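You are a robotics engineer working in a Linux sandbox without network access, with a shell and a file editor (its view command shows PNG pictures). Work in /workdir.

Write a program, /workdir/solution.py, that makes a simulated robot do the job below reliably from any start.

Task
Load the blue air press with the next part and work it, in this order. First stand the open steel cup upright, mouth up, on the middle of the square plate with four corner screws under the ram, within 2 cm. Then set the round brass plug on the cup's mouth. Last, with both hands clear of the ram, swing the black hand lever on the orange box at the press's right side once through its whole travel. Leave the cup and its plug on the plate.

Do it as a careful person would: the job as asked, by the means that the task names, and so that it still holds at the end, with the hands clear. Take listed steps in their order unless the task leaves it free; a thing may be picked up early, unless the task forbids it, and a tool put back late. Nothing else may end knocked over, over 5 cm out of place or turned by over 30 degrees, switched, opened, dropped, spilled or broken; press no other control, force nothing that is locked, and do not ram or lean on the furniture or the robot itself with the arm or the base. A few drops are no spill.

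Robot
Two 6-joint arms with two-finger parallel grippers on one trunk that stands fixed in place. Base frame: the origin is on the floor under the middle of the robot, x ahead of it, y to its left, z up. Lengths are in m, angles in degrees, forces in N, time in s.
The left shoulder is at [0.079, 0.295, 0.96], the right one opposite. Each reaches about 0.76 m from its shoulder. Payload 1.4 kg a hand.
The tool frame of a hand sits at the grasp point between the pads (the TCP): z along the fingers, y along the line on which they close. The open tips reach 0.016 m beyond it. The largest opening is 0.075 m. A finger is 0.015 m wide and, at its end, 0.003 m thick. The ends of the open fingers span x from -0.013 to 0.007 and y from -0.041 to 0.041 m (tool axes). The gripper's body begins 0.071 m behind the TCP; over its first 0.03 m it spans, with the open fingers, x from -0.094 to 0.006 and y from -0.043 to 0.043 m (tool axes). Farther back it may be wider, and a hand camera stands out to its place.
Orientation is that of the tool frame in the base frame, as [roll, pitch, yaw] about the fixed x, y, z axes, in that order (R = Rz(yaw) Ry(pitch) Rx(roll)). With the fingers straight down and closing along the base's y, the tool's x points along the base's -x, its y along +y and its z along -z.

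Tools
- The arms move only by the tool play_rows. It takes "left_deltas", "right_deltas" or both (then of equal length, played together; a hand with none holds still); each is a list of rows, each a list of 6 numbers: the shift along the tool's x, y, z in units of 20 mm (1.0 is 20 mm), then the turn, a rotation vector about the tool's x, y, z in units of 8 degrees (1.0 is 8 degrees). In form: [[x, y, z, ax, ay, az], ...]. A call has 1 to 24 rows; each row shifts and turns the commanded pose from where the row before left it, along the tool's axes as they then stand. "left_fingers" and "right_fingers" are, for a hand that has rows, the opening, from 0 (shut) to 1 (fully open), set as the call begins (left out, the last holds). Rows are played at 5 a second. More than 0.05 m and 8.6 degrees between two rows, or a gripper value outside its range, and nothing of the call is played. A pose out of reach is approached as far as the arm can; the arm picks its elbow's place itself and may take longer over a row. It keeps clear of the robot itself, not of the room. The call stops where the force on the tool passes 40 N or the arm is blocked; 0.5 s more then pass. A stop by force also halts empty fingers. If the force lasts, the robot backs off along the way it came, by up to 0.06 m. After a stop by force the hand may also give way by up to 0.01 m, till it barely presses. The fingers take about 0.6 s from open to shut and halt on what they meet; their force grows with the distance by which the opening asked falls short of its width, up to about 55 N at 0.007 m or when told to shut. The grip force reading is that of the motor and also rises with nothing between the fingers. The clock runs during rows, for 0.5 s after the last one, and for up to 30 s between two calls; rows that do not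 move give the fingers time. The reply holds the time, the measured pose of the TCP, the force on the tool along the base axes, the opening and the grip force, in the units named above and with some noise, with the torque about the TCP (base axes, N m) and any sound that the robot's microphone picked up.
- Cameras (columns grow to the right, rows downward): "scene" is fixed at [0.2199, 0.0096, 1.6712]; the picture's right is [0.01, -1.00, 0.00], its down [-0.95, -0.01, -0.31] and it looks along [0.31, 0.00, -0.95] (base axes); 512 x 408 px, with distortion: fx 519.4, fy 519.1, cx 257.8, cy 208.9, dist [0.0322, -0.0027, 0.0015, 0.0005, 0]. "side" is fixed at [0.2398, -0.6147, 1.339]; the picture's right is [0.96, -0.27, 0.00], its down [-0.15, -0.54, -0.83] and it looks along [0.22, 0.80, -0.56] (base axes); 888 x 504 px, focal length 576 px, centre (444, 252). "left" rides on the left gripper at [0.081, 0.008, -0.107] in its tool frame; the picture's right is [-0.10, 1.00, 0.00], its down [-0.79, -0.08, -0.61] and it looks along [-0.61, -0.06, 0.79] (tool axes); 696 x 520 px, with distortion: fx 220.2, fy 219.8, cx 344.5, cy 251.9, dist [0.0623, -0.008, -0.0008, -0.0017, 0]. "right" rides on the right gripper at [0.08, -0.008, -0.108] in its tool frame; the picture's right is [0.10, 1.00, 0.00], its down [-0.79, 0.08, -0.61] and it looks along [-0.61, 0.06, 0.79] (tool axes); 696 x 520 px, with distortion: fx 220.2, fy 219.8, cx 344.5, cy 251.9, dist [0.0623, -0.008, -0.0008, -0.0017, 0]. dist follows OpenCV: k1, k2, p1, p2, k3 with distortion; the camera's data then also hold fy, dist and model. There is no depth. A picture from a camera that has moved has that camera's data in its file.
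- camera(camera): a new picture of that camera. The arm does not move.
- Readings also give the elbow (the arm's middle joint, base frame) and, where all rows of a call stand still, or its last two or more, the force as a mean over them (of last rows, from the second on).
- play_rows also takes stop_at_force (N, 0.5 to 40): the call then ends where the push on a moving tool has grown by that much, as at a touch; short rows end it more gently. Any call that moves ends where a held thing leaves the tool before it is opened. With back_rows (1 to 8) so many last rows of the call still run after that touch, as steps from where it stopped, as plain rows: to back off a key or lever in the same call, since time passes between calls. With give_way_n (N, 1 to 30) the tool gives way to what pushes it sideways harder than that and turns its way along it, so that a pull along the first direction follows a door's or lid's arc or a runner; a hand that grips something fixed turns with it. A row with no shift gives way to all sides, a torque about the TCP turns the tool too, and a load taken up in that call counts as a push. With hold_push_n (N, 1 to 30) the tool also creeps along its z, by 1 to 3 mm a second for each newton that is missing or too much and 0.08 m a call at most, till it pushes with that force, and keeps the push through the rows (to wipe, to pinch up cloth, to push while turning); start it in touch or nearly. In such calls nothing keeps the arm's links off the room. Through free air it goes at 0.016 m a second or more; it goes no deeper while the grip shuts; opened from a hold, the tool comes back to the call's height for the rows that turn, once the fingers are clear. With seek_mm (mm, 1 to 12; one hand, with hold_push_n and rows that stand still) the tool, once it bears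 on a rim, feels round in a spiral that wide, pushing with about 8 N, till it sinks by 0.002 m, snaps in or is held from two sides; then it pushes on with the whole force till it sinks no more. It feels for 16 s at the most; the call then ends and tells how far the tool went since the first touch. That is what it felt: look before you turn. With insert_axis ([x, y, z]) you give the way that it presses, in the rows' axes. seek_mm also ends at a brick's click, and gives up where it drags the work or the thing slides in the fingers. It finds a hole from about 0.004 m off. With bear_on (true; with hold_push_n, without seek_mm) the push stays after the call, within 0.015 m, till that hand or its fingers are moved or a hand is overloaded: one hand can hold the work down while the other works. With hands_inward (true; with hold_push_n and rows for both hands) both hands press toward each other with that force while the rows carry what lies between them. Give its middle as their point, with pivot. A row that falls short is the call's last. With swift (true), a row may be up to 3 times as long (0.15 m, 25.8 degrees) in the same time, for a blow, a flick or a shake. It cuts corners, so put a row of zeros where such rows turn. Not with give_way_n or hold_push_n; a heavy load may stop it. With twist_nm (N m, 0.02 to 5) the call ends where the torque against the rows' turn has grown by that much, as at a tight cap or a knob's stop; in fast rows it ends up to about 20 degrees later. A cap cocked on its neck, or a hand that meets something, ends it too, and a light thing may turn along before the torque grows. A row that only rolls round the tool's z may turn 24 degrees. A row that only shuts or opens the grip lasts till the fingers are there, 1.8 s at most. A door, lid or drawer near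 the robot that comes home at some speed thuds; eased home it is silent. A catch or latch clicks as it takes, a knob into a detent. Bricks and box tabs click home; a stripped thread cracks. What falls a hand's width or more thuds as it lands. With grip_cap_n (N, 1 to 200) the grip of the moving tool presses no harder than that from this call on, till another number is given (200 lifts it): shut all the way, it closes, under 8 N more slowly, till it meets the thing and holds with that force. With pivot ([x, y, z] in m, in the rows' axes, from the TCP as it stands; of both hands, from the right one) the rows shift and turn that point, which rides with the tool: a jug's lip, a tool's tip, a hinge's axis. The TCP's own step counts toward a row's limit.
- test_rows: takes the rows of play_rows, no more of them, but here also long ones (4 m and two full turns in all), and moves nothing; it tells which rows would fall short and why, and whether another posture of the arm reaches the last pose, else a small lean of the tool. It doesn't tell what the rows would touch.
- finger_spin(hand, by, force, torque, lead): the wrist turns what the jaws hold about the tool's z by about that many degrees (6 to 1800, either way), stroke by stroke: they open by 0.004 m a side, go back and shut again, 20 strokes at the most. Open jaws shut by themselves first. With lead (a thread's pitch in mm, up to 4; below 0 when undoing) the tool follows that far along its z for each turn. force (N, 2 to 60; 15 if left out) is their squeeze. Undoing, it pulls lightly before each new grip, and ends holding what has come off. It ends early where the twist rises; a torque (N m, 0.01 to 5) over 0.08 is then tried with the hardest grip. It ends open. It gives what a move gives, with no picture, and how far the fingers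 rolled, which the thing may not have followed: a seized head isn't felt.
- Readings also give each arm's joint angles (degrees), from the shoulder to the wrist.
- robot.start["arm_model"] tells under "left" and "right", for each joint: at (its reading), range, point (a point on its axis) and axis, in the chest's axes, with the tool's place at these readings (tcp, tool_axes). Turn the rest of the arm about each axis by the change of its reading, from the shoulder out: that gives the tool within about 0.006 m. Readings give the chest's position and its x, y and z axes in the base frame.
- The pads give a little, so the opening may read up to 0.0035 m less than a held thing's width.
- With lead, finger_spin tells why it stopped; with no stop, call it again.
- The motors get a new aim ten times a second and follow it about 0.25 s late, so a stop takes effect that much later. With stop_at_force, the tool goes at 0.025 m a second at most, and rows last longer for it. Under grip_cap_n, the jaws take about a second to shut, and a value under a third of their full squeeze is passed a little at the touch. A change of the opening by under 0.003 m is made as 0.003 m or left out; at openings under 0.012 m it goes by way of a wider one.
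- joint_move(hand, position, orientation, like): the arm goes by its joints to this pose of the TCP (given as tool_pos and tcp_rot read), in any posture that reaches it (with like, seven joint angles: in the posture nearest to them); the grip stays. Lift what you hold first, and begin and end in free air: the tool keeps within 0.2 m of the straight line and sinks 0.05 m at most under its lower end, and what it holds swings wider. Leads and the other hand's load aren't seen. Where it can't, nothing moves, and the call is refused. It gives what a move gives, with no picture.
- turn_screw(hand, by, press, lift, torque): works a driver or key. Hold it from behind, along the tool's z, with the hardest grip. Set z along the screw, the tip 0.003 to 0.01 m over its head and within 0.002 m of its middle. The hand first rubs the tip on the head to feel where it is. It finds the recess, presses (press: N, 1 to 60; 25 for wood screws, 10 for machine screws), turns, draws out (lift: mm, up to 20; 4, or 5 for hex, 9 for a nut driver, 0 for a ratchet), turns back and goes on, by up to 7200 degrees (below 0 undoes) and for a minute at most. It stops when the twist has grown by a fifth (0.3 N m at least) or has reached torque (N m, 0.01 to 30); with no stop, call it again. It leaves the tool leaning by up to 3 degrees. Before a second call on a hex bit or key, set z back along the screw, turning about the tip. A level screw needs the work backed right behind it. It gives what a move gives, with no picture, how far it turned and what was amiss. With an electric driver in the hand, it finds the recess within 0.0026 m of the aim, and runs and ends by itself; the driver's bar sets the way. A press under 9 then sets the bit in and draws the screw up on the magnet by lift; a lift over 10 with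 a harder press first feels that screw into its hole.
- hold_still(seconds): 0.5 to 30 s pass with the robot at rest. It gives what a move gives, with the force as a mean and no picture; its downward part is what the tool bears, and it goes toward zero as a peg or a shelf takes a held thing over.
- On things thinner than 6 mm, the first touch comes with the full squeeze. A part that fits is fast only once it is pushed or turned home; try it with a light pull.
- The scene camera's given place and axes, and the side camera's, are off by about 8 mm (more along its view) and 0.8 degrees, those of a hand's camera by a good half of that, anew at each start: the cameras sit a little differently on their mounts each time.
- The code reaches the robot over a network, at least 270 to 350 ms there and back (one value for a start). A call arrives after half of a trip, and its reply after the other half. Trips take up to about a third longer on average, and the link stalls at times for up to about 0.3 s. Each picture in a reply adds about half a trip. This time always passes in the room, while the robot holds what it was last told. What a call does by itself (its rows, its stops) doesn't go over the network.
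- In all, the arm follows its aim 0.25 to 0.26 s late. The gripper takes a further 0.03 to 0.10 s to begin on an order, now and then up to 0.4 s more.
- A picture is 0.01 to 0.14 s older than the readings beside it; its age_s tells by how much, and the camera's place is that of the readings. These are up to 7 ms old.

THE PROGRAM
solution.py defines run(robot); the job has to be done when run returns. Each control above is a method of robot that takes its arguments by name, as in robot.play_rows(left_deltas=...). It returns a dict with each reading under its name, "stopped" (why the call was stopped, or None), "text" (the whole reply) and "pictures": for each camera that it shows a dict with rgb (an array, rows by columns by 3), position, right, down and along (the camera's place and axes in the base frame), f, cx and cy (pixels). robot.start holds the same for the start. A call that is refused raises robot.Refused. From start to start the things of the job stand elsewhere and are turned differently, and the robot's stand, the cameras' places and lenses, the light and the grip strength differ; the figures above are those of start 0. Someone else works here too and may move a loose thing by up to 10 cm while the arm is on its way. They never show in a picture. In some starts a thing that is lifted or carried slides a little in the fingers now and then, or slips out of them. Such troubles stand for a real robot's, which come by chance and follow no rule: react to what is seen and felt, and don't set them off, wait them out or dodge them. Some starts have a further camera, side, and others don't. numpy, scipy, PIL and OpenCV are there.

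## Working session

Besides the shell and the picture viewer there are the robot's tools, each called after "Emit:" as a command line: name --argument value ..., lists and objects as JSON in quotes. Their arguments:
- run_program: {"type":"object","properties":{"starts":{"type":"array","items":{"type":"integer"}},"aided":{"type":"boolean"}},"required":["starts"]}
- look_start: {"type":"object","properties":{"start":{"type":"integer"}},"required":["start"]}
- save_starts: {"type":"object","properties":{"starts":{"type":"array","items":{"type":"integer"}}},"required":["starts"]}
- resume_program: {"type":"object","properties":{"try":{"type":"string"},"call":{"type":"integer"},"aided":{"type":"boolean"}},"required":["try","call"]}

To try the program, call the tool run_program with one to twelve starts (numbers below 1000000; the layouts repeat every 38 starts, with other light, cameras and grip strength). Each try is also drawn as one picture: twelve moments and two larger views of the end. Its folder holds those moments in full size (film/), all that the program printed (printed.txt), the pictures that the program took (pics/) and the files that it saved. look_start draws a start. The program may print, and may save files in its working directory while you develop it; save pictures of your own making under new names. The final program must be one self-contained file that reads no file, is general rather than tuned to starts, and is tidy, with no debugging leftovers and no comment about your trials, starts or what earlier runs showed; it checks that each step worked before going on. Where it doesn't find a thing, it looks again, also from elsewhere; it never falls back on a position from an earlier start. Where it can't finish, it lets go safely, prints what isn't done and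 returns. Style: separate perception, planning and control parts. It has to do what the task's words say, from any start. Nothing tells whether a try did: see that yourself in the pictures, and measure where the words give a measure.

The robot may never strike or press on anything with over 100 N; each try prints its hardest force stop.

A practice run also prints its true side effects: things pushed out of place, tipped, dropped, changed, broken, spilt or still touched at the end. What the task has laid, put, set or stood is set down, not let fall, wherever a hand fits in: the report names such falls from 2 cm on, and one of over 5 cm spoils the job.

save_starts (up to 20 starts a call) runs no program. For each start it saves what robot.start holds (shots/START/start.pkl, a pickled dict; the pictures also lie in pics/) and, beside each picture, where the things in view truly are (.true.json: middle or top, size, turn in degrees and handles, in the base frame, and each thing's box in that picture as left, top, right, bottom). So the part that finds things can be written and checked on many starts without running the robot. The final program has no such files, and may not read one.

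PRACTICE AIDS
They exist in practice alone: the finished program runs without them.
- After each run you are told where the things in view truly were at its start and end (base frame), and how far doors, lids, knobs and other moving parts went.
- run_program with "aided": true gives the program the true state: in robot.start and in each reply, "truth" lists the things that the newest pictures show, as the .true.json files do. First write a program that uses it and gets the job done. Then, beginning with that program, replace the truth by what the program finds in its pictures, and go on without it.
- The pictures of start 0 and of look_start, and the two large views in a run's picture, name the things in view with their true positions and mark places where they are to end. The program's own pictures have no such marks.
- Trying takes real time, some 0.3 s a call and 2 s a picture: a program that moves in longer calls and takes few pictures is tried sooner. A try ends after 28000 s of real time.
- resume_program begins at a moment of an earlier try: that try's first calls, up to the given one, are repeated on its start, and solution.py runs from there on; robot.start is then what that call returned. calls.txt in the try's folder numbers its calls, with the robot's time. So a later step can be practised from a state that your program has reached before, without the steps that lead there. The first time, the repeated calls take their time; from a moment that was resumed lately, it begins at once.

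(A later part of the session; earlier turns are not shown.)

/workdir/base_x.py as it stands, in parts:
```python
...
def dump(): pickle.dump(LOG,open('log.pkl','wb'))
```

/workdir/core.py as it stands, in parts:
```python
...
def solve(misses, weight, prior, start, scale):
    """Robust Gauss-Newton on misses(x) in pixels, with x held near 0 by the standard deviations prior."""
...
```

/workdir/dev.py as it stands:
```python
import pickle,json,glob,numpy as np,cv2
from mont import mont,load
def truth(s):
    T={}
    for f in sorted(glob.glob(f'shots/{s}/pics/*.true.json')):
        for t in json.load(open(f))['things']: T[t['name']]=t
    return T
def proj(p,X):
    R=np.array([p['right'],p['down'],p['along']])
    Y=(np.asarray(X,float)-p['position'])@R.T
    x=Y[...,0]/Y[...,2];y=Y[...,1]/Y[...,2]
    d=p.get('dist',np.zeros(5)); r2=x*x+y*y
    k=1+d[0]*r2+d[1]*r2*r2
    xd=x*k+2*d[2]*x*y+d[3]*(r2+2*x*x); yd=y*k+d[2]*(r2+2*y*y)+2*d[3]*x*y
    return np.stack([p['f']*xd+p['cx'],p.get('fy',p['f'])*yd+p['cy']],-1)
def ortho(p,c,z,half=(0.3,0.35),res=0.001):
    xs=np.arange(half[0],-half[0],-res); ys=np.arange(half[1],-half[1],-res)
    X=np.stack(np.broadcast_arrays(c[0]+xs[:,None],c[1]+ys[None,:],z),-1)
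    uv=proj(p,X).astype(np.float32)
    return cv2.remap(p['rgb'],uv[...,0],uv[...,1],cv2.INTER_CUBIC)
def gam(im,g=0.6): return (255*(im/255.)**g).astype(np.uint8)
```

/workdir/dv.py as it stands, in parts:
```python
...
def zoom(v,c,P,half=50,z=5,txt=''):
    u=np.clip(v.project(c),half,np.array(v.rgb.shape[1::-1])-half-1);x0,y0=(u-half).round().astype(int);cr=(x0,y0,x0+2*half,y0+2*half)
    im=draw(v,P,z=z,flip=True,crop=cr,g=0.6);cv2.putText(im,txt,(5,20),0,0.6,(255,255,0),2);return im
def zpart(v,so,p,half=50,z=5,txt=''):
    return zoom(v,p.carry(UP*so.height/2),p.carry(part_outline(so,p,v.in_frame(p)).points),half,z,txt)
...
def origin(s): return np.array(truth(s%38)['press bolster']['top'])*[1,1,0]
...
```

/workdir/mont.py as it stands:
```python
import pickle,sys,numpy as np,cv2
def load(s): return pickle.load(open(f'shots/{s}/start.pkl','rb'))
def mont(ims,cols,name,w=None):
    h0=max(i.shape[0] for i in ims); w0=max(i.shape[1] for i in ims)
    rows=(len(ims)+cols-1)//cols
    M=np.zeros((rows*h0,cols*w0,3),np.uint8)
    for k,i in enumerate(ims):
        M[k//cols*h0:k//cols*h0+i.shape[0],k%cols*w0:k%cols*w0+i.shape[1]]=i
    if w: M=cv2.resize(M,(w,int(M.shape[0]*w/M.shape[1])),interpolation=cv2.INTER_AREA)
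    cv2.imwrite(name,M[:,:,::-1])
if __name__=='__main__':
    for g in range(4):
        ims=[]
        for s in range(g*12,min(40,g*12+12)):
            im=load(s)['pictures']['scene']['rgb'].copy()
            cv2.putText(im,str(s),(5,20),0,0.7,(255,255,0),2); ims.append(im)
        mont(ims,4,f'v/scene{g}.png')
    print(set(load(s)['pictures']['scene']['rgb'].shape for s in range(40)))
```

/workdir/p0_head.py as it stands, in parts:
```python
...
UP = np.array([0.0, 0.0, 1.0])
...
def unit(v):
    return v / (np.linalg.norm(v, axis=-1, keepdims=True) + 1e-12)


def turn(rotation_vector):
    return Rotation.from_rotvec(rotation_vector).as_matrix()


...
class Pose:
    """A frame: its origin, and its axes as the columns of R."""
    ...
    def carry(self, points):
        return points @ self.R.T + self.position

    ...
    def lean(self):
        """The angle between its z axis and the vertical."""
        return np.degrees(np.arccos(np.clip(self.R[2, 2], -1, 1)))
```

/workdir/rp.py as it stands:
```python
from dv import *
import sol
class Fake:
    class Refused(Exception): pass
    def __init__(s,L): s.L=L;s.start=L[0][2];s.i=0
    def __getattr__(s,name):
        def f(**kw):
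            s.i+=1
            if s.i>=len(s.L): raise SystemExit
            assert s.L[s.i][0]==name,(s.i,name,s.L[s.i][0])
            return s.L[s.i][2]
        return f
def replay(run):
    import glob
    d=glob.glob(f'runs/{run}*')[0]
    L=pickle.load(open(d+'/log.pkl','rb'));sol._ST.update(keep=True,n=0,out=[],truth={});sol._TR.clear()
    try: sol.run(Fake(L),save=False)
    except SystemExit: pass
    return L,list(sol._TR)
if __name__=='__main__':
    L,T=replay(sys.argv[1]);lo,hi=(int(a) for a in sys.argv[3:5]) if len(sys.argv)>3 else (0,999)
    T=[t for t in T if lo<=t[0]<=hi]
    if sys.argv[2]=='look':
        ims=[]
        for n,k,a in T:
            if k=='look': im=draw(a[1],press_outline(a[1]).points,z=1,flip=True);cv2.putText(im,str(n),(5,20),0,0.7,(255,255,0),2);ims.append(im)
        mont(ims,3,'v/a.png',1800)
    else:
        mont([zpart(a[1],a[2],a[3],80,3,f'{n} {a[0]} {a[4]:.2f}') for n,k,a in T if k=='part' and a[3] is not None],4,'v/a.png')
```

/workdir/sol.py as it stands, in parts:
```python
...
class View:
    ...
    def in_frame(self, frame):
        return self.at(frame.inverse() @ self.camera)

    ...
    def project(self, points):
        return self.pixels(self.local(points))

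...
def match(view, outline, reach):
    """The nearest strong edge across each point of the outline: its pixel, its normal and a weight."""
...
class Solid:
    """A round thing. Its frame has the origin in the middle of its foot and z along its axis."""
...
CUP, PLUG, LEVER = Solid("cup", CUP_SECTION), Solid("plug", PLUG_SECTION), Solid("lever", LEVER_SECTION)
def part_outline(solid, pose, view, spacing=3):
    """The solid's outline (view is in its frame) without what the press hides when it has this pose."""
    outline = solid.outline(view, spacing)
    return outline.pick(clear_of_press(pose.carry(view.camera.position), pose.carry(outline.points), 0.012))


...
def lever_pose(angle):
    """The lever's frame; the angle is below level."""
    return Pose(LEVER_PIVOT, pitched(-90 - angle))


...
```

View /workdir/v/a.png

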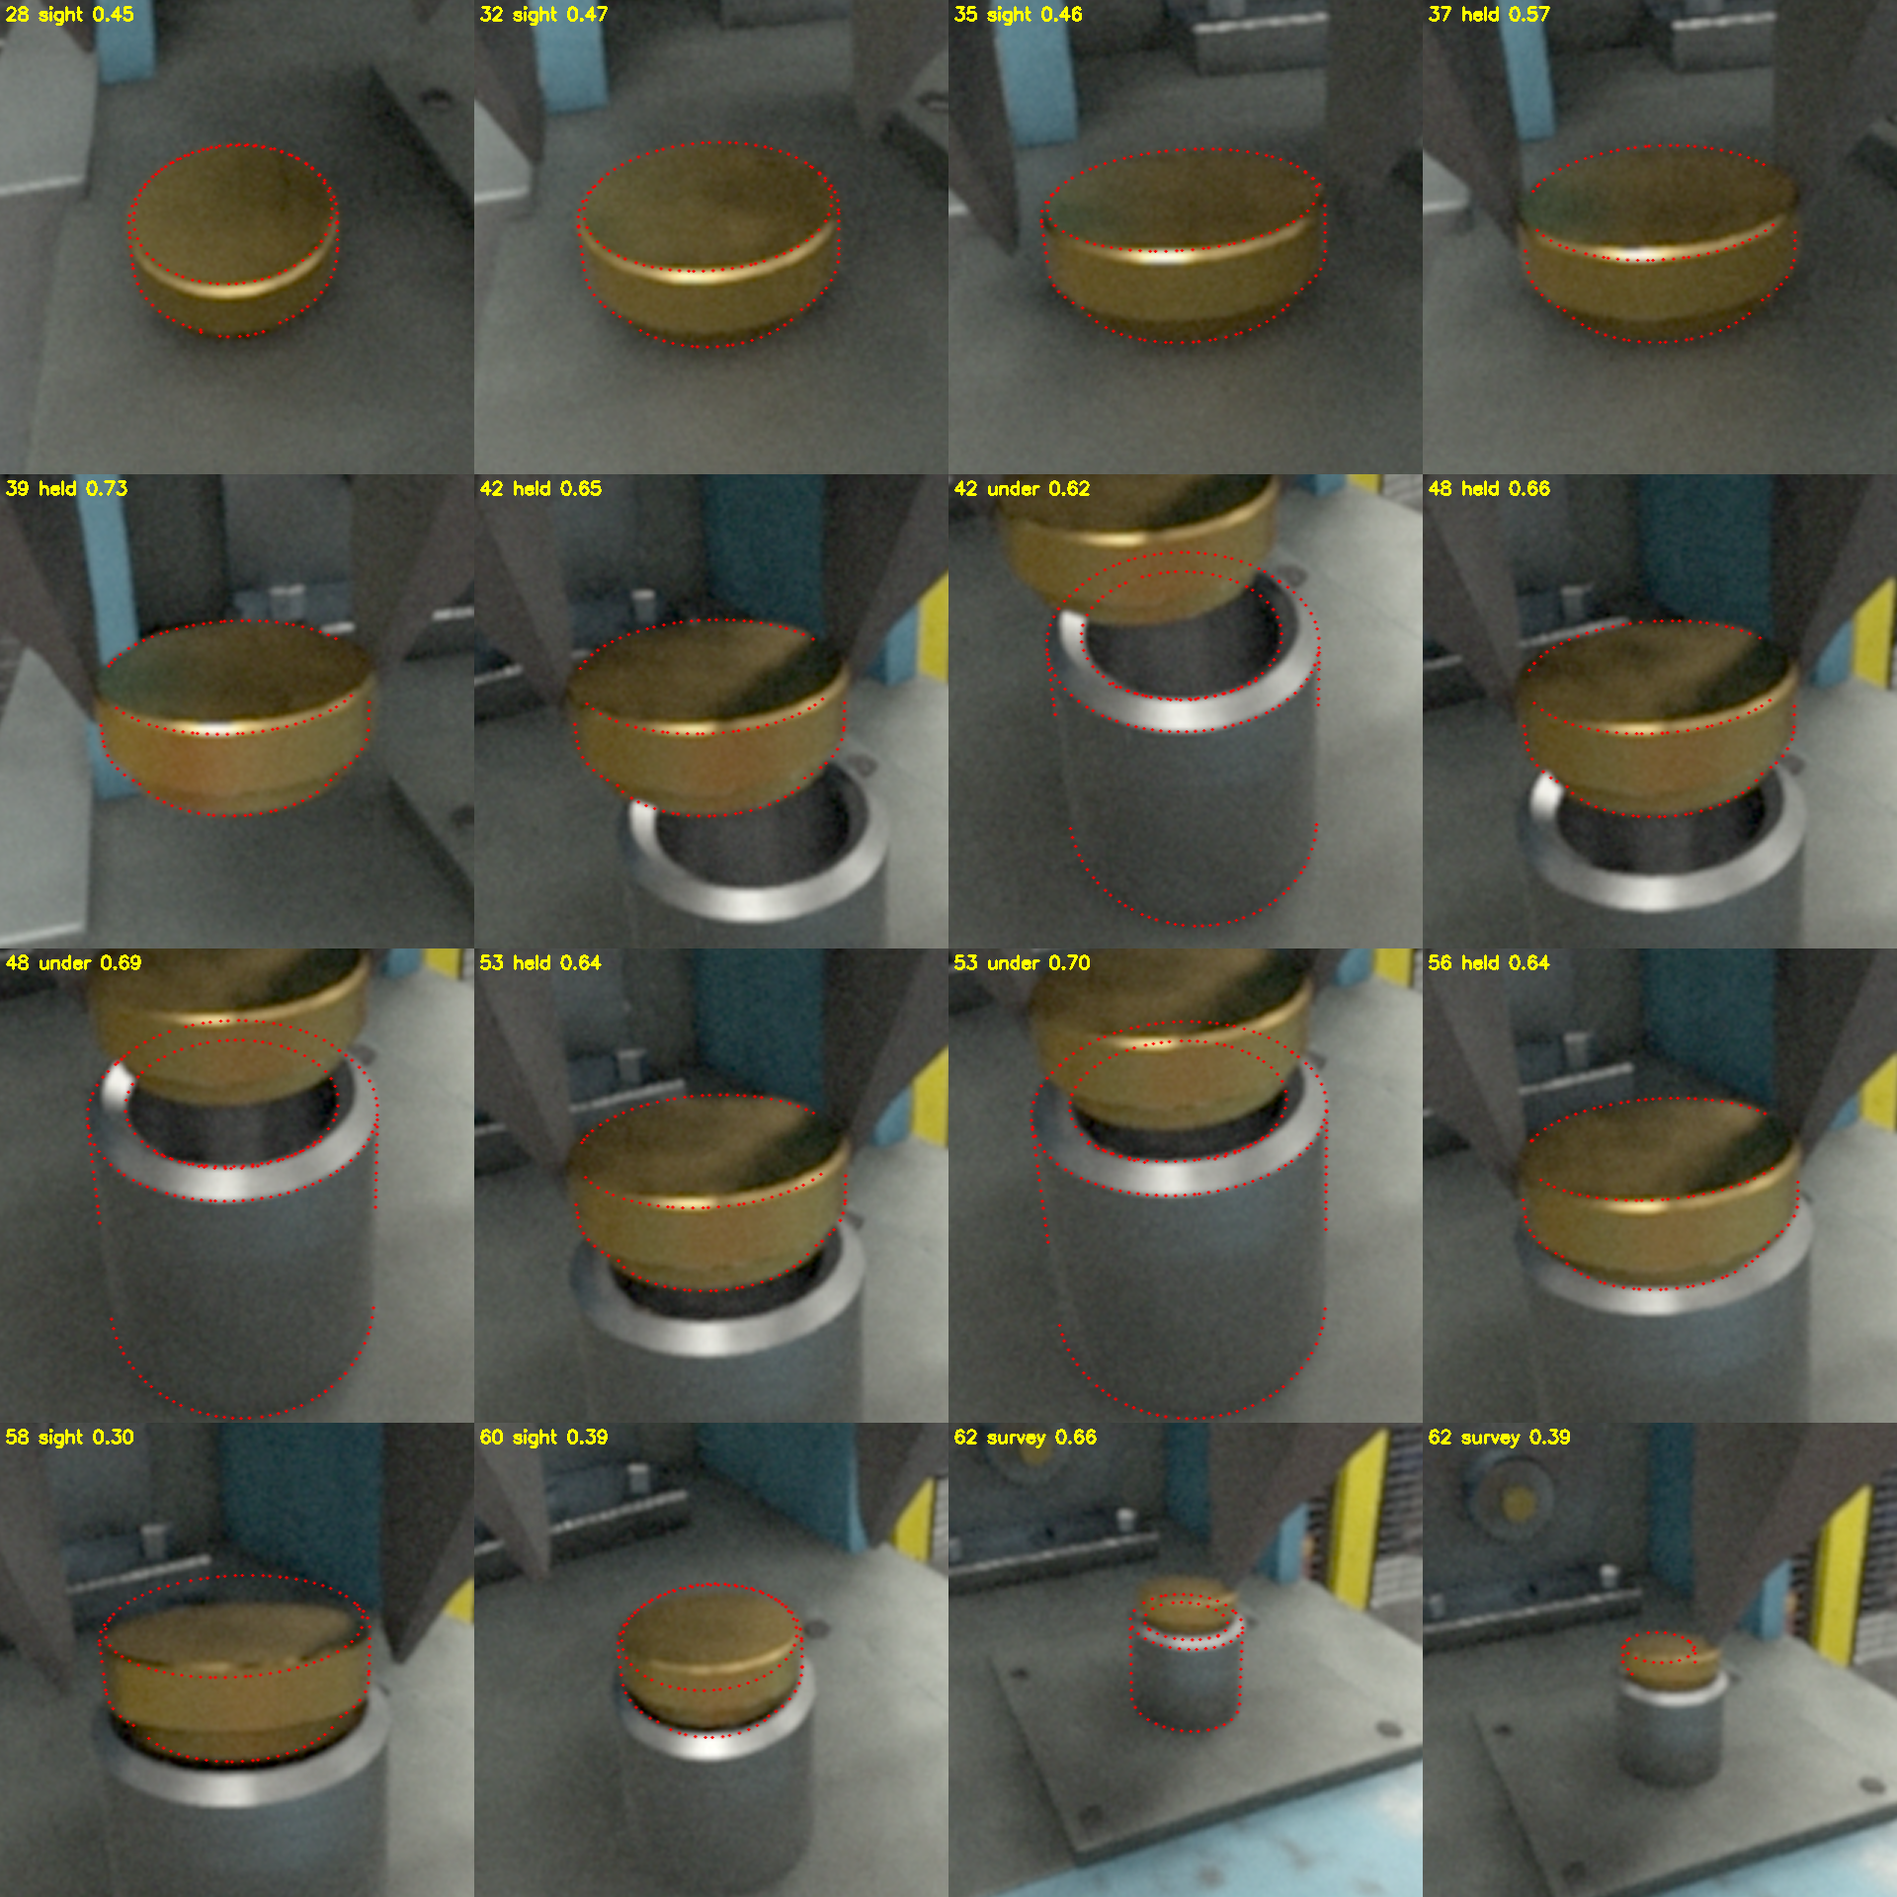

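```bash
cd /workdir && cat > t6.py <<'E'
from rp import *
L,T=replay('013')
P=[(n,a) for n,k,a in T if k=='part']
pickle.dump((L,[(n,k,a) for n,k,a in T if k=='part']),open('v/T013.pkl','wb'))
ims=[]
for n,a in P:
    if (n,a[2].name) in [(6,'cup'),(8,'cup'),(12,'cup'),(22,'cup'),(39,'plug'),(58,'plug')]:
        ims.append(zoom(a[1],a[3].carry(UP*a[2].height*0.7),np.zeros((0,3)),62,7,str(n)))
mont(ims,3,'v/a.png',2000)
E
python t6.py >/dev/null 2>&1
```

```text
(no output)
```

View /workdir/v/a.png

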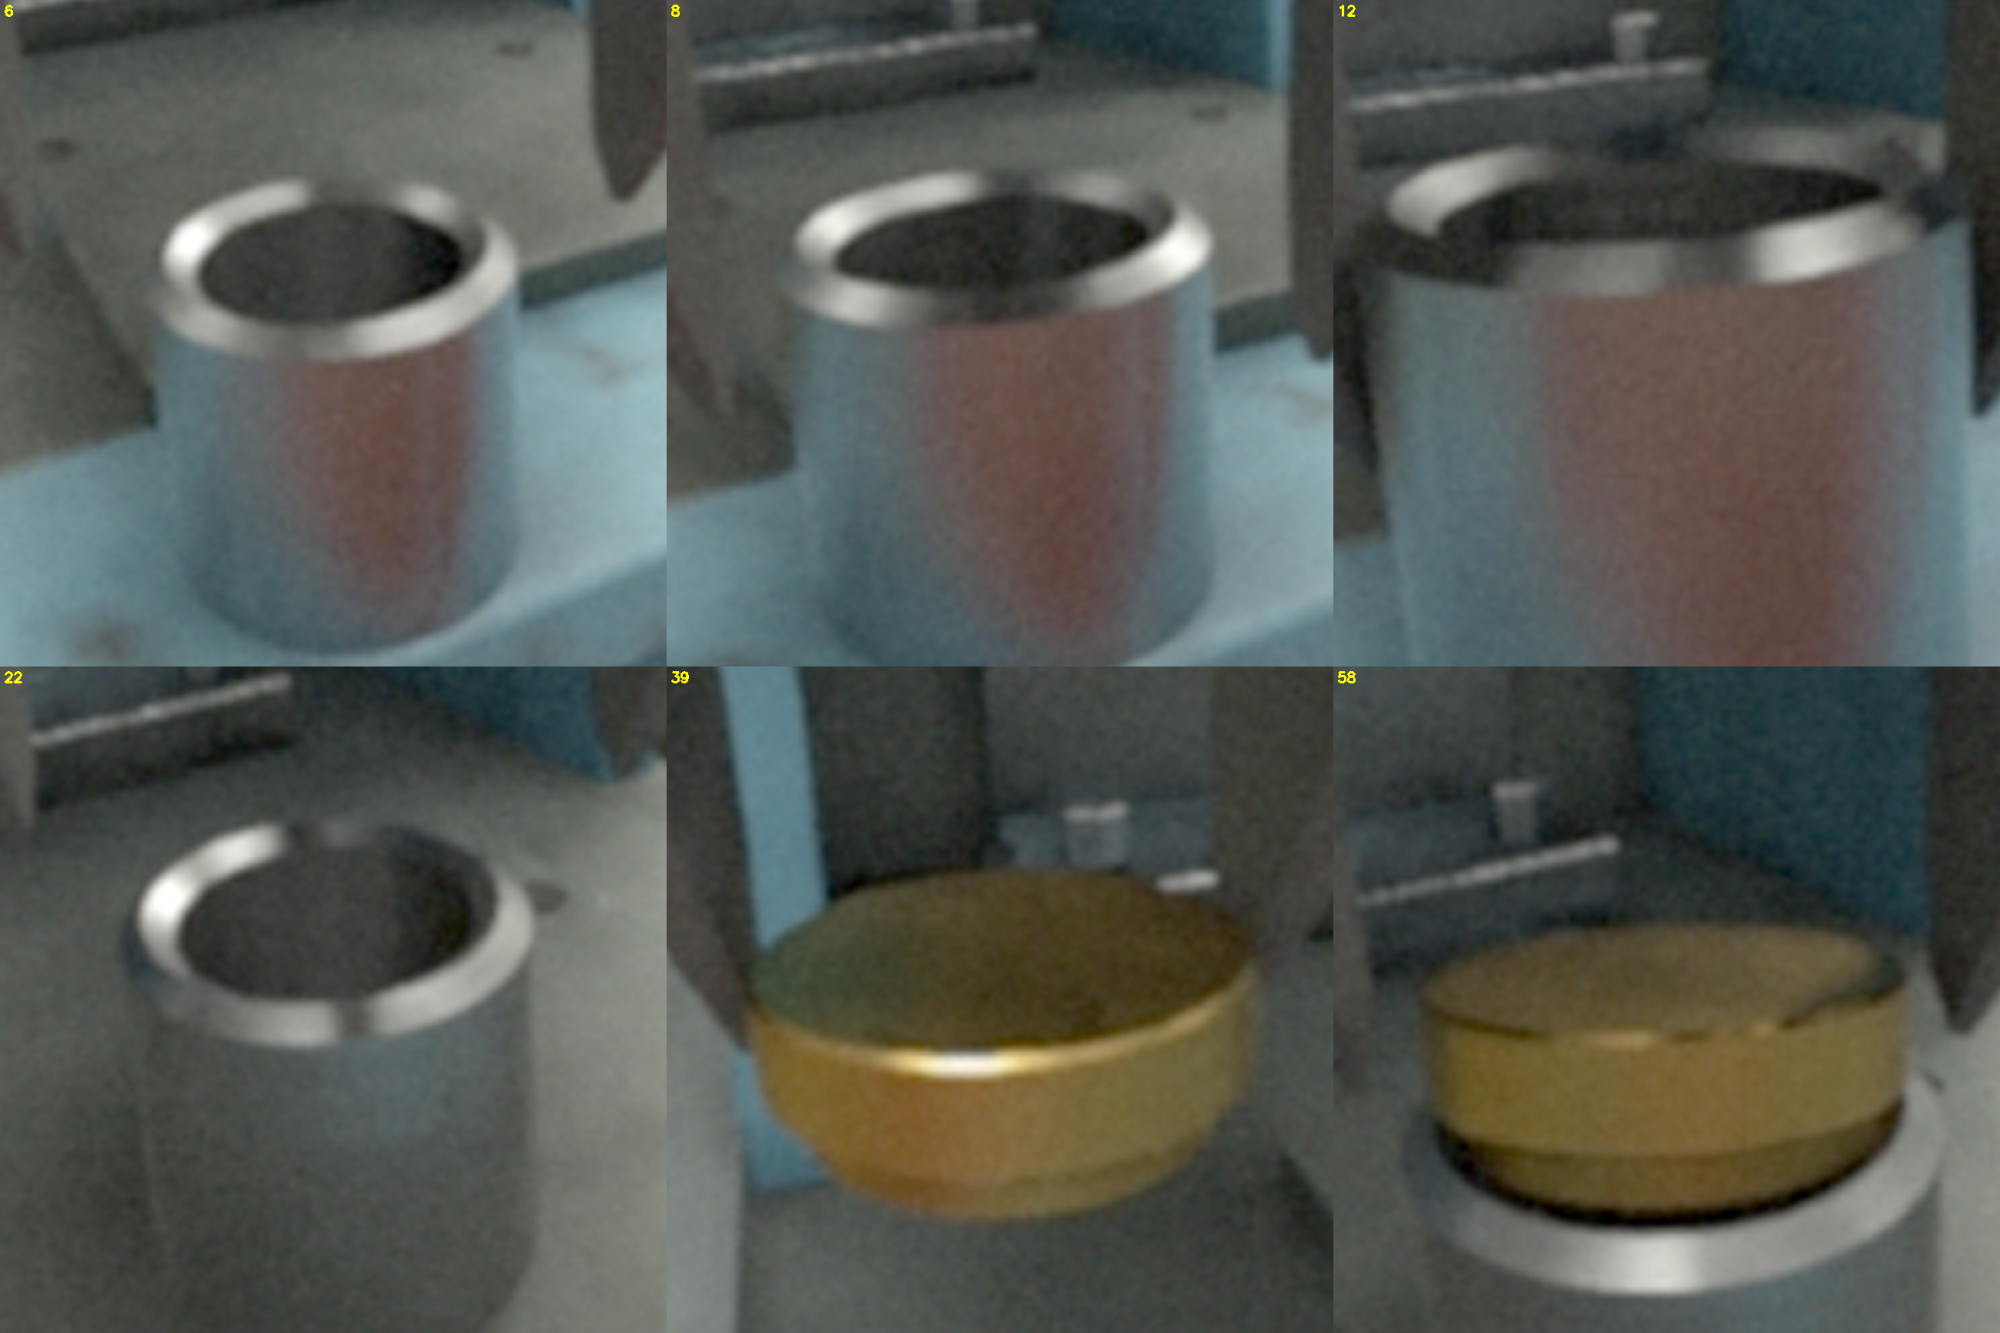

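```bash
cd /workdir && cat > t7.py <<'E'
from rp import *
L,T=pickle.load(open('v/T013.pkl','rb'))
O=origin(0)
def tr(n,name):
    for m in range(n,-1,-1):
        for t in L[m][2].get('truth',[]):
            if t['name']==name: return t
def ba(name,tname,section,views,freepose,fixed=()):
    sec=[list(c) for c in section]
    for it in range(7):
        so=Solid(name,[tuple(c) for c in sec]);K=len(sec)
        rows=[];nv=len(views);N=2*K+6*nv
        H=np.zeros((N,N));g=np.zeros(N);sh=[]
        for vi,(n,v,p) in enumerate(views):
            own=v.in_frame(p);o=part_outline(so,p,own,2)
            pl,nn,w=match(own,o,4 if it<2 else 2)
            r=np.hypot(*o.points[:,:2].T);z=o.points[:,2]
            d=np.hypot(r[:,None]-so.corners[:,0],z[:,None]-so.corners[:,1]);k=d.argmin(1);wall=np.abs(o.tangents[:,2])>0.9
            kw=np.abs(r[:,None]-so.corners[:,0]).argmin(1)
            f=lambda P:((own.project(P)-pl)*nn).sum(1)
            e=f(o.points);J=np.zeros((len(e),N));out=unit(o.points*[1,1,0]);i=np.arange(len(e))
            J[i,2*np.where(wall,kw,k)]=(f(o.points+1e-5*out)-e)/1e-2
            J[i,2*k+1]=(f(o.points+1e-5*UP)-e)/1e-2*~wall
            for a in range(3):
                J[:,2*K+6*vi+a]=(f(o.points+1e-5*np.eye(3)[a])-e)/1e-2
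                J[:,2*K+6*vi+3+a]=(f(o.points@turn(1e-4*np.eye(3)[a]).T)-e)/np.degrees(1e-4)
            w=w/(1+(e/(2 if it<2 else 1))**2)**2;sh.append(np.mean(w))
            H+=J.T@(J*w[:,None])/4;g+=J.T@(w*e)/4
            t=tr(n,tname);c=(p.carry(UP*t['size'][2]/2)+O-t['centre'])*1000
            s=np.r_[freepose,[1e-3,1e-3,1e-3] if t['tilt']==0 else [3,3,1e-3]]
            ix=2*K+6*vi+np.arange(6);H[ix,ix]+=1/s**2;g[ix[:3]]+=(c@p.R)/s[:3]**2
        for k in range(K):
            for a in range(2):
                H[2*k+a,2*k+a]+=1e6 if (k,a) in fixed else 0.05
        for k in range(K-1):
            for a in range(2):
                if section[k][a]==section[k+1][a]:
                    u=np.zeros(N);u[2*k+a]=1;u[2*k+2+a]=-1;H+=1e6*np.outer(u,u)
        d=-np.linalg.solve(H,g)
        for k in range(K):
            for a in range(2): sec[k][a]=round(sec[k][a]+d[2*k+a],2) if not(k and section[k][a]==section[k-1][a]) else sec[k-1][a]
        for vi,x in enumerate(views):
            s=d[2*K+6*vi:][:6];x[2]=x[2]@Pose(s[:3]/1000,turn(np.radians(s[3:])))
        print([(float(a),float(b)) for a,b,_ in sec],np.round(sh,2))
    for n,v,p in views:
        t=tr(n,tname);print(n,(p.carry(UP*t['size'][2]/2)+O-t['centre'])*1000,round(p.lean(),1),t['tilt'])
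    return Solid(name,[tuple(c) for c in sec])
def views(name,tname,ns):
    V=[]
    for n,k,a in T:
        if a[2].name==name and n in ns:
            t=tr(n,tname);v=a[1]
            if a[0]=='under' and 0: continue
            p=Pose(np.array(t['centre'])-O-UP*t['size'][2]/2) if t['tilt']==0 else a[3]
            V.append([n,v,p])
    return V
if __name__=='__main__':
    V=views('cup','steel housing',[3,6,8,10,12,14,18,20,22,42,48,53])
    so=ba('cup','steel housing',[(0,0,'wall'),(35,0,'wall'),(35,60,'rim'),(30.5,64.5,'rim'),(26,60,'bore'),(26,10,'bore'),(0,10,'wall')],V,[1.5,1.5,1.5],[(0,0),(6,0),(6,1)])
    ims=[zpart(v,so,p,80,3,str(n)) for n,v,p in V]
    V=views('plug','brass end plug',[3,28,32,35,37,39,42,48,53,56])
    V=[x for x in V]
    so=ba('plug','brass end plug',[(0,0,'side'),(26,0,'side'),(26,8,'side'),(31,8,'side'),(31,20.5,'side'),(29.5,22,'top'),(0,22,'top')],V,[1.5,1.5,1.5],[(0,0),(6,0)])
    ims+=[zpart(v,so,p,80,3,str(n)) for n,v,p in V[1:9]]
    mont(ims,4,'v/a.png')
E
python t7.py
```

```text
[(0.0, 0.54), (34.88, 0.54), (34.88, 60.03), (30.46, 63.98), (26.05, 59.94), (26.05, 10.0), (0.0, 10.0)] [0.73 0.62 0.54 0.46 0.43 0.44 0.28 0.25 0.68 0.4  0.45 0.38]
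[(0.0, 0.74), (34.97, 0.74), (34.97, 60.14), (30.35, 63.8), (26.0, 59.9), (26.0, 10.0), (0.0, 10.0)] [0.78 0.79 0.72 0.66 0.67 0.67 0.51 0.52 0.7  0.51 0.58 0.57]
[(0.0, 0.82), (35.05, 0.82), (35.05, 60.19), (30.28, 63.75), (25.92, 59.91), (25.92, 10.0), (0.0, 10.0)] [0.67 0.7  0.64 0.61 0.64 0.64 0.49 0.49 0.6  0.46 0.5  0.49]
[(0.0, 0.86), (35.08, 0.86), (35.08, 60.22), (30.25, 63.73), (25.88, 59.92), (25.88, 10.0), (0.0, 10.0)] [0.68 0.71 0.64 0.62 0.66 0.65 0.5  0.5  0.6  0.43 0.49 0.49]
[(0.0, 0.87), (35.09, 0.87), (35.09, 60.23), (30.26, 63.74), (25.85, 59.93), (25.85, 10.0), (0.0, 10.0)] [0.68 0.7  0.64 0.63 0.67 0.66 0.51 0.5  0.59 0.41 0.49 0.5 ]
[(0.0, 0.88), (35.1, 0.88), (35.1, 60.24), (30.25, 63.74), (25.84, 59.94), (25.84, 10.0), (0.0, 10.0)] [0.68 0.7  0.65 0.62 0.67 0.66 0.5  0.51 0.59 0.41 0.49 0.5 ]
[(0.0, 0.88), (35.1, 0.88), (35.1, 60.24), (30.25, 63.74), (25.83, 59.94), (25.83, 10.0), (0.0, 10.0)] [0.67 0.7  0.65 0.62 0.67 0.66 0.51 0.5  0.6  0.42 0.49 0.5 ]
3 [ 0.5881 -0.076  -0.3057] 0.0 0
6 [0.9926 0.6511 0.3835] 0.0 0
8 [0.9204 0.8902 0.4231] 0.0 0
10 [0.7583 0.6553 0.4373] 0.0 0
12 [0.5011 0.8325 0.7316] 0.0 0
14 [0.3443 0.5197 0.7557] 0.0 0
18 [-0.1434  1.1014 -0.8883] 0.0 0
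20 [-0.1113  1.1731 -0.9351] 0.0 0
22 [-0.6095 -0.0086  0.376 ] 0.0 0
42 [-0.5534 -0.5254 -0.2315] 0.0 0
48 [-0.4007  0.6935 -0.2825] 0.0 0
53 [-0.4791  0.6103 -0.4634] 0.0 0
[(0.0, 1.54), (26.16, 1.54), (26.16, 8.73), (30.76, 8.73), (30.76, 21.97), (30.56, 21.92), (0.0, 21.92)] [0.49 0.3  0.28 0.32 0.33 0.67 0.6  0.6  0.59 0.52]
[(0.0, 1.7), (26.15, 1.7), (26.15, 9.43), (31.05, 9.43), (31.05, 21.97), (31.15, 22.0), (0.0, 22.0)] [0.59 0.52 0.54 0.52 0.58 0.74 0.71 0.74 0.67 0.58]
[(0.0, 1.78), (26.27, 1.78), (26.27, 9.81), (31.24, 9.81), (31.24, 21.95), (31.35, 21.99), (0.0, 21.99)] [0.53 0.57 0.48 0.47 0.56 0.67 0.63 0.68 0.63 0.47]
[(0.0, 1.78), (26.24, 1.78), (26.24, 9.99), (31.32, 9.99), (31.32, 21.96), (31.42, 22.0), (0.0, 22.0)] [0.56 0.64 0.56 0.52 0.62 0.69 0.63 0.68 0.63 0.47]
[(0.0, 1.81), (26.26, 1.81), (26.26, 10.07), (31.36, 10.07), (31.36, 21.96), (31.44, 21.99), (0.0, 21.99)] [0.56 0.65 0.56 0.53 0.63 0.69 0.62 0.67 0.63 0.46]
[(0.0, 1.86), (26.29, 1.86), (26.29, 10.13), (31.37, 10.13), (31.37, 21.95), (31.42, 21.98), (0.0, 21.98)] [0.56 0.65 0.56 0.53 0.64 0.68 0.62 0.67 0.62 0.46]
[(0.0, 1.9), (26.32, 1.9), (26.32, 10.14), (31.38, 10.14), (31.38, 21.95), (31.43, 21.98), (0.0, 21.98)] [0.57 0.64 0.57 0.53 0.63 0.68 0.62 0.68 0.62 0.48]
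3 [-0.499  -0.0623 -0.7647] 0.0 0
28 [-0.2582  1.1448 -0.0042] 0.0 0
32 [0.3415 0.4443 0.0199] 0.0 0
35 [-0.0298  0.37    0.3163] 0.0 0
37 [0.2329 0.6243 0.3934] 0.0 0
39 [-0.479   0.8016  1.3036] 0.9 1
42 [-0.3766 -0.4814  0.5254] 2.6 3
48 [ 0.8127  0.1591 -0.1502] 2.3 2
53 [ 0.002   0.7851 -0.3298] 2.0 2
56 [ 0.8852  0.5355 -1.3667] 2.9 3
```

View /workdir/v/a.png

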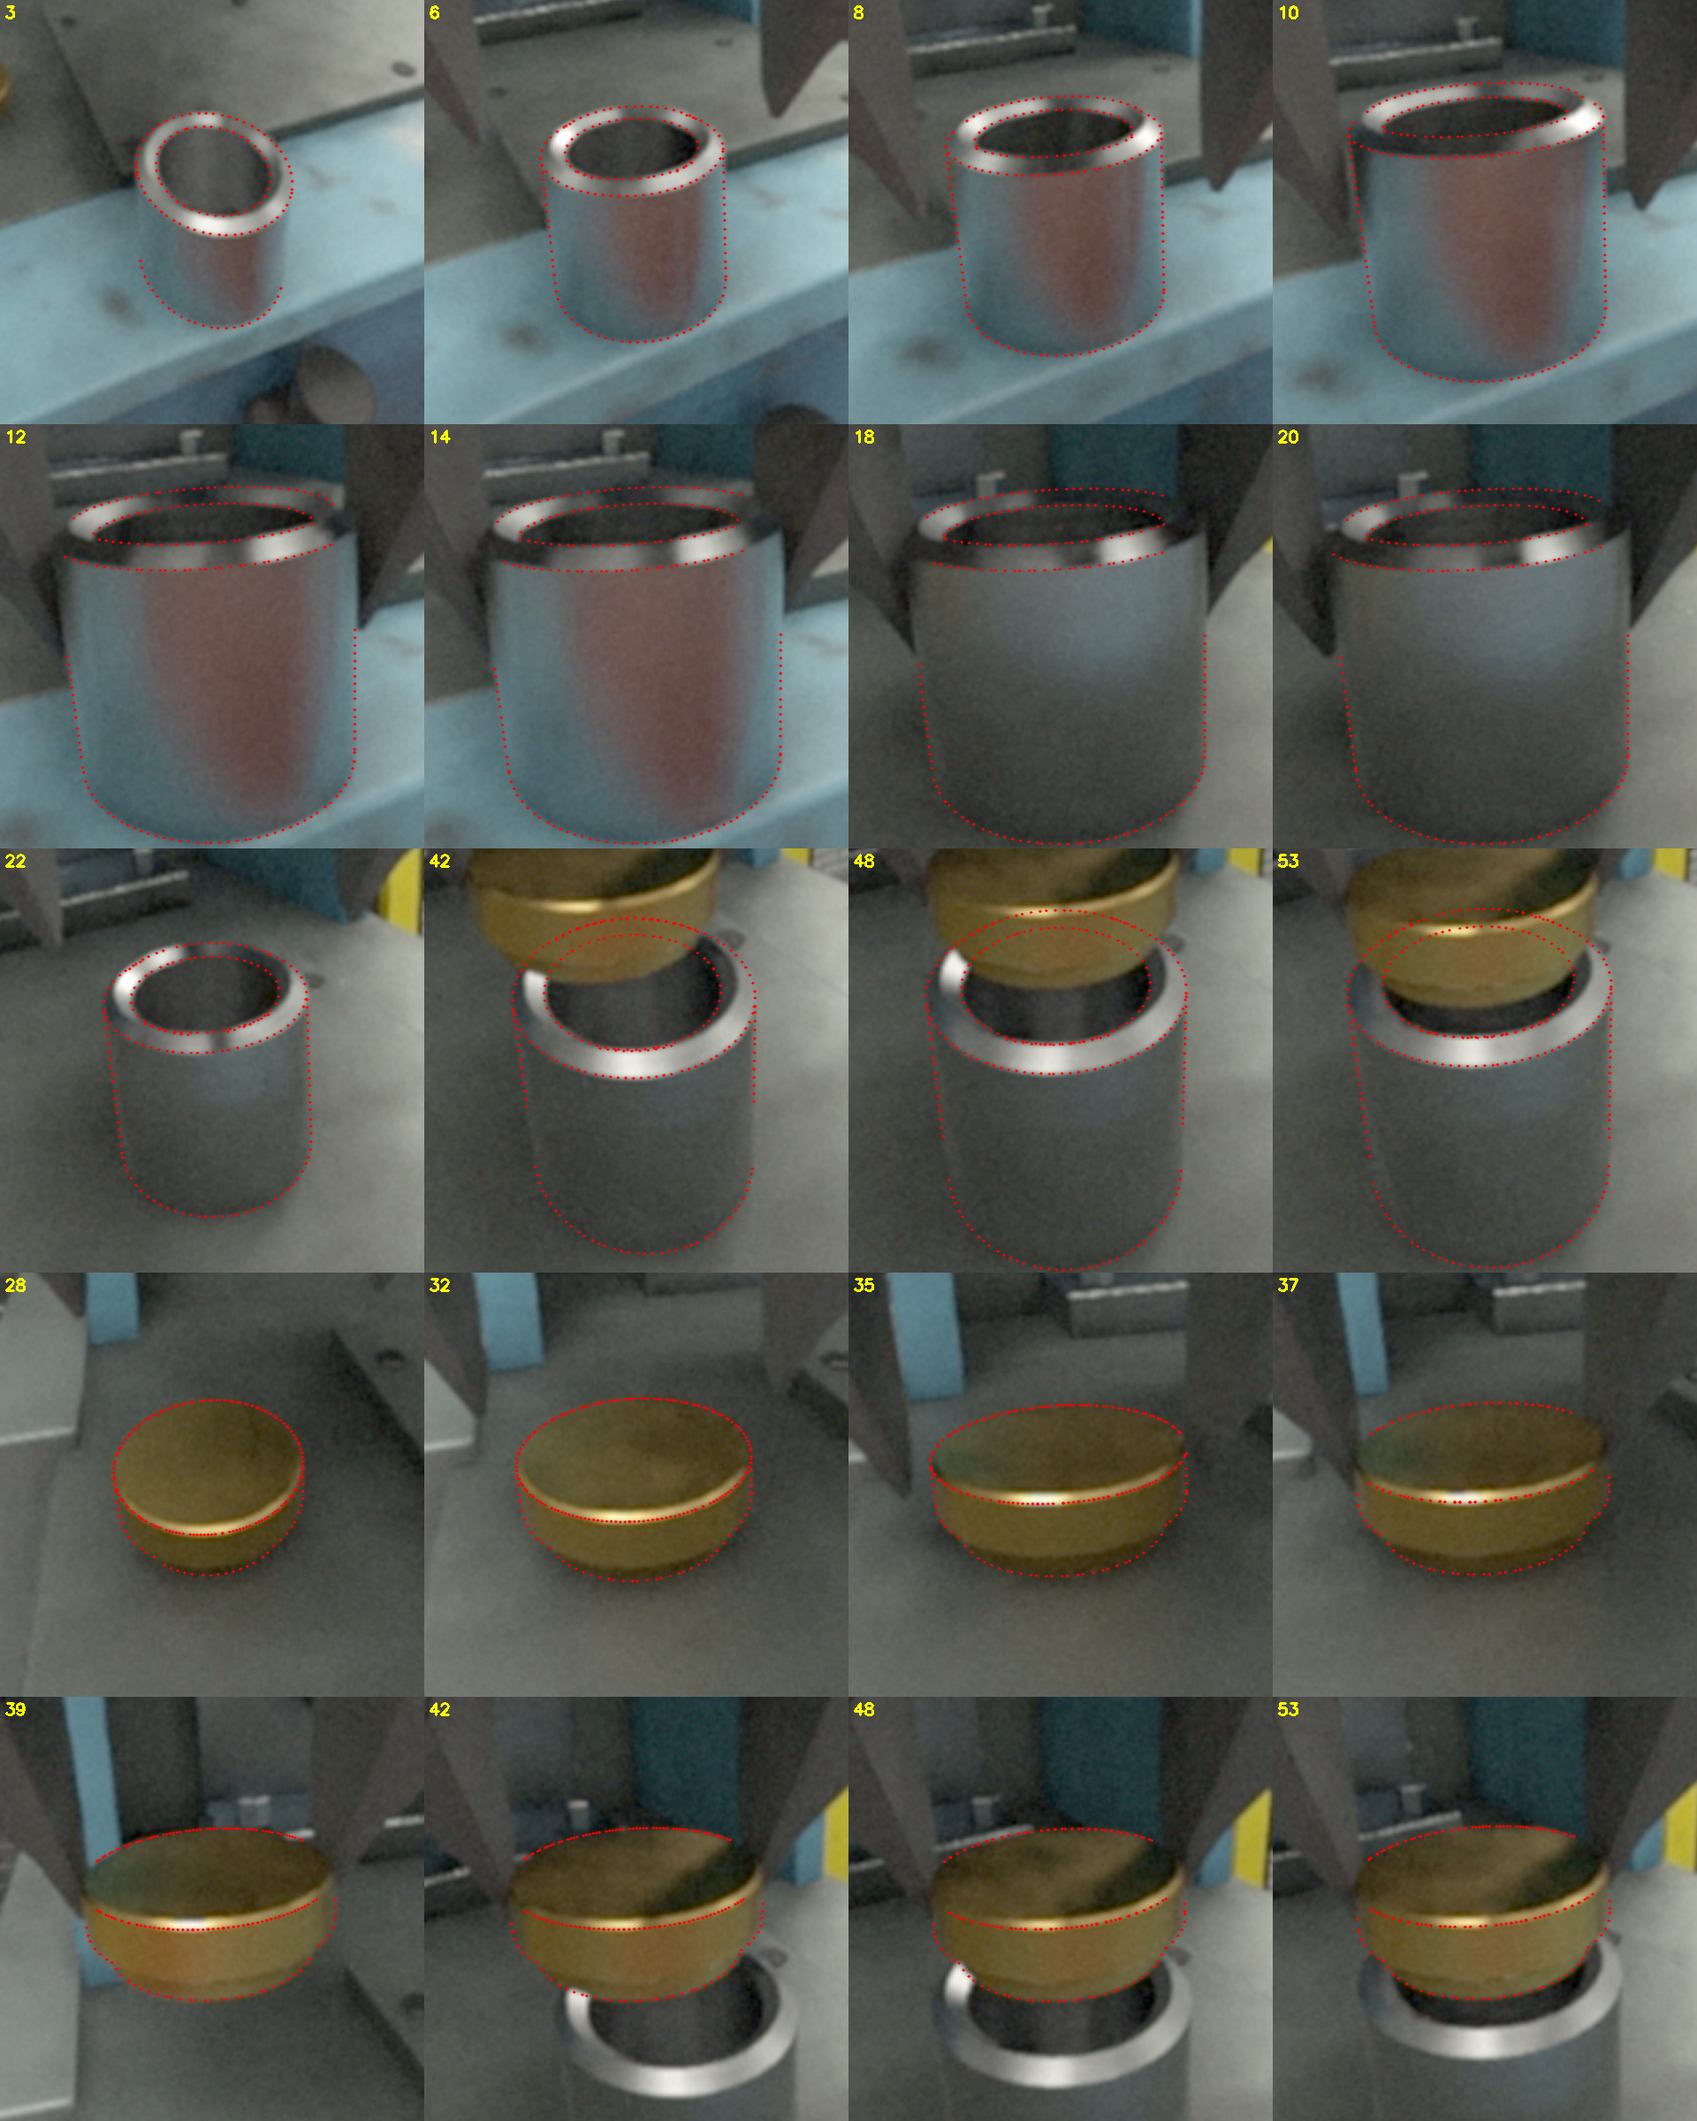

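```bash
cd /workdir && python - <<'E'
import pickle
L=pickle.load(open('runs/013_start0/log.pkl','rb'))
last=None
for n,(name,kw,r) in enumerate(L):
    for t in r.get('truth',[]):
        if t['name'] in('brass end plug',) and n>50:
            s={k:v for k,v in t.items() if k not in('box','name')}
            if s!=last: print(n,s); last=s
        if t['name']=='steel housing' and n in (53,56,60,62): print('   cup',n,t['centre'],t['tilt'])
print({t['name'] for _,_,r in L for t in r.get('truth',[])})
E
```

```text
51 {'centre': [0.605, 0.06, 0.875], 'size': [0.062, 0.062, 0.022], 'yaw': -107.0, 'tilt': 3, 'foot_top_z': [0.862, 0.888]}
52 {'centre': [0.608, 0.058, 0.875], 'size': [0.062, 0.062, 0.022], 'yaw': -107.0, 'tilt': 2, 'foot_top_z': [0.863, 0.888]}
   cup 53 [0.612, 0.056, 0.825] 0
54 {'centre': [0.607, 0.059, 0.867], 'size': [0.062, 0.062, 0.022], 'yaw': -107.0, 'tilt': 3, 'foot_top_z': [0.854, 0.88]}
55 {'centre': [0.607, 0.058, 0.866], 'size': [0.062, 0.062, 0.022], 'yaw': -107.0, 'tilt': 3, 'foot_top_z': [0.853, 0.878]}
   cup 56 [0.612, 0.056, 0.825] 0
57 {'centre': [0.612, 0.056, 0.864], 'size': [0.062, 0.062, 0.022], 'yaw': -110.0, 'tilt': 11, 'foot_top_z': [0.846, 0.882]}
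   cup 60 [0.612, 0.056, 0.825] 0
   cup 62 [0.612, 0.056, 0.825] 0
79 {'centre': [0.612, 0.056, 0.858], 'size': [0.062, 0.062, 0.022], 'yaw': -110.0, 'tilt': 0, 'foot_top_z': [0.847, 0.869]}
{'large hex key', 'press ram', 'press bolster', 'brass end plug', 'press lever', 'hex plug', 'medium hex key', 'yellow key rack', 'small hex key', 'steel housing'}
```

View /workdir/runs/013_start0/film.png

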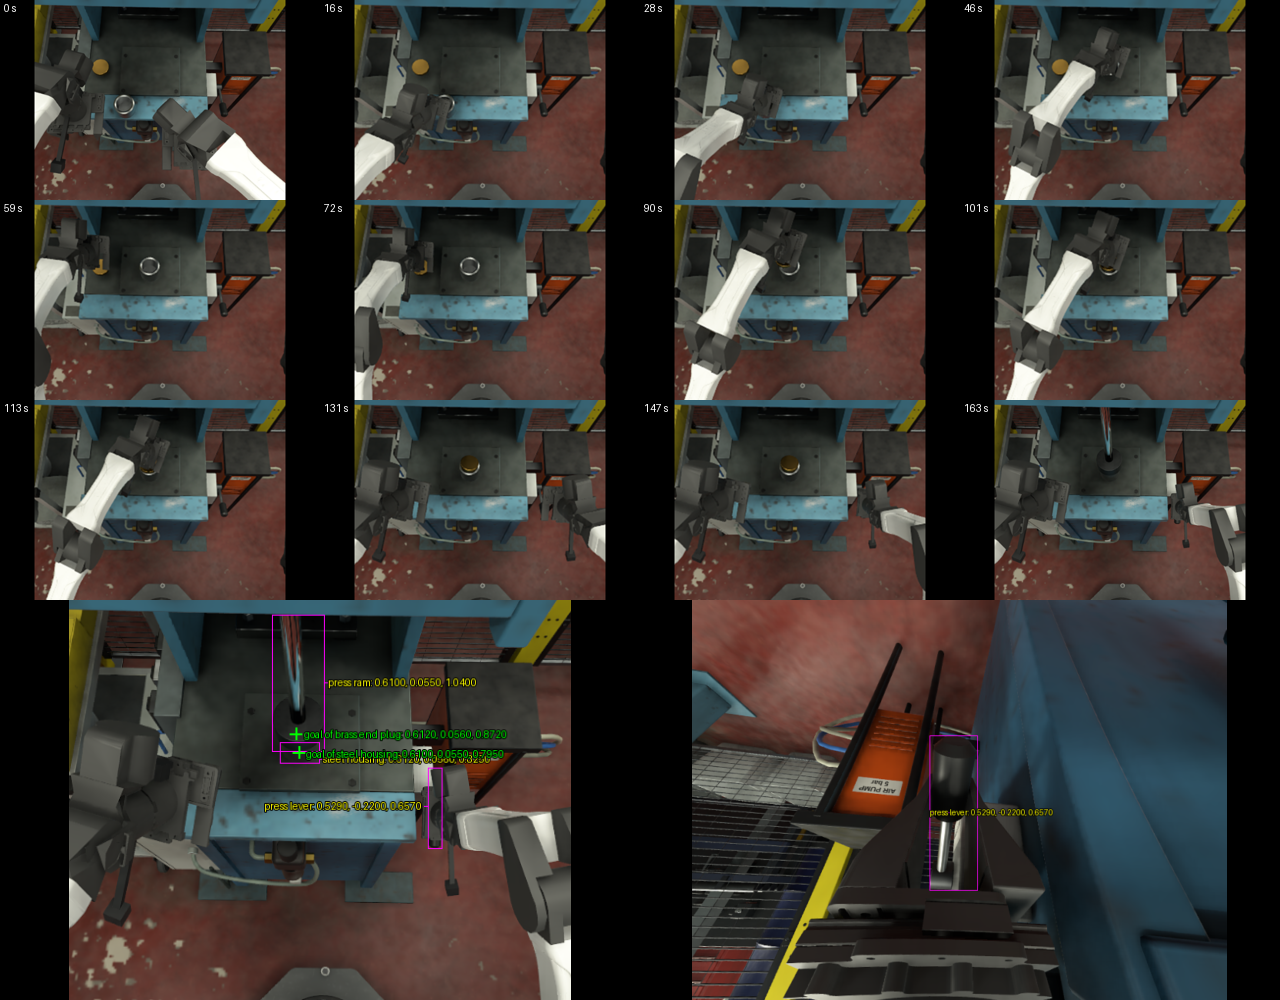

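```bash
cd /workdir && cat > t8.py <<'E'
from rp import *
L,T=replay('013')
V=[(n,a[1]) for n,k,a in T if k=='look' and n>=65]
pickle.dump(V,open('v/lever013.pkl','wb'))
ang={65:-25,67:-25,69:-25,76:0.7,82:25}
ims=[]
for n,v in V:
    p=lever_pose(ang[n]);o=part_outline(LEVER,p,v.in_frame(p))
    ims.append(zoom(v,p.carry(0.09*UP),p.carry(o.points),90,3,str(n)))
for n,v in V[:3]:
    p=lever_pose(ang[n]);ims.append(zoom(v,p.carry(0.09*UP),np.zeros((0,3)),90,3,str(n)))
mont(ims,4,'v/a.png',2000)
from dev import truth
print({(tuple(np.round(np.array(truth(s)['press lever']['pivot'])-origin(s),4)),truth(s)['press lever']['now']) for s in range(38) if 'press lever' in truth(s)})
E
python t8.py 2>&1 | tail -1
```

```text
{((np.float64(-0.01), np.float64(-0.275), np.float64(0.69)), -25.0)}
```

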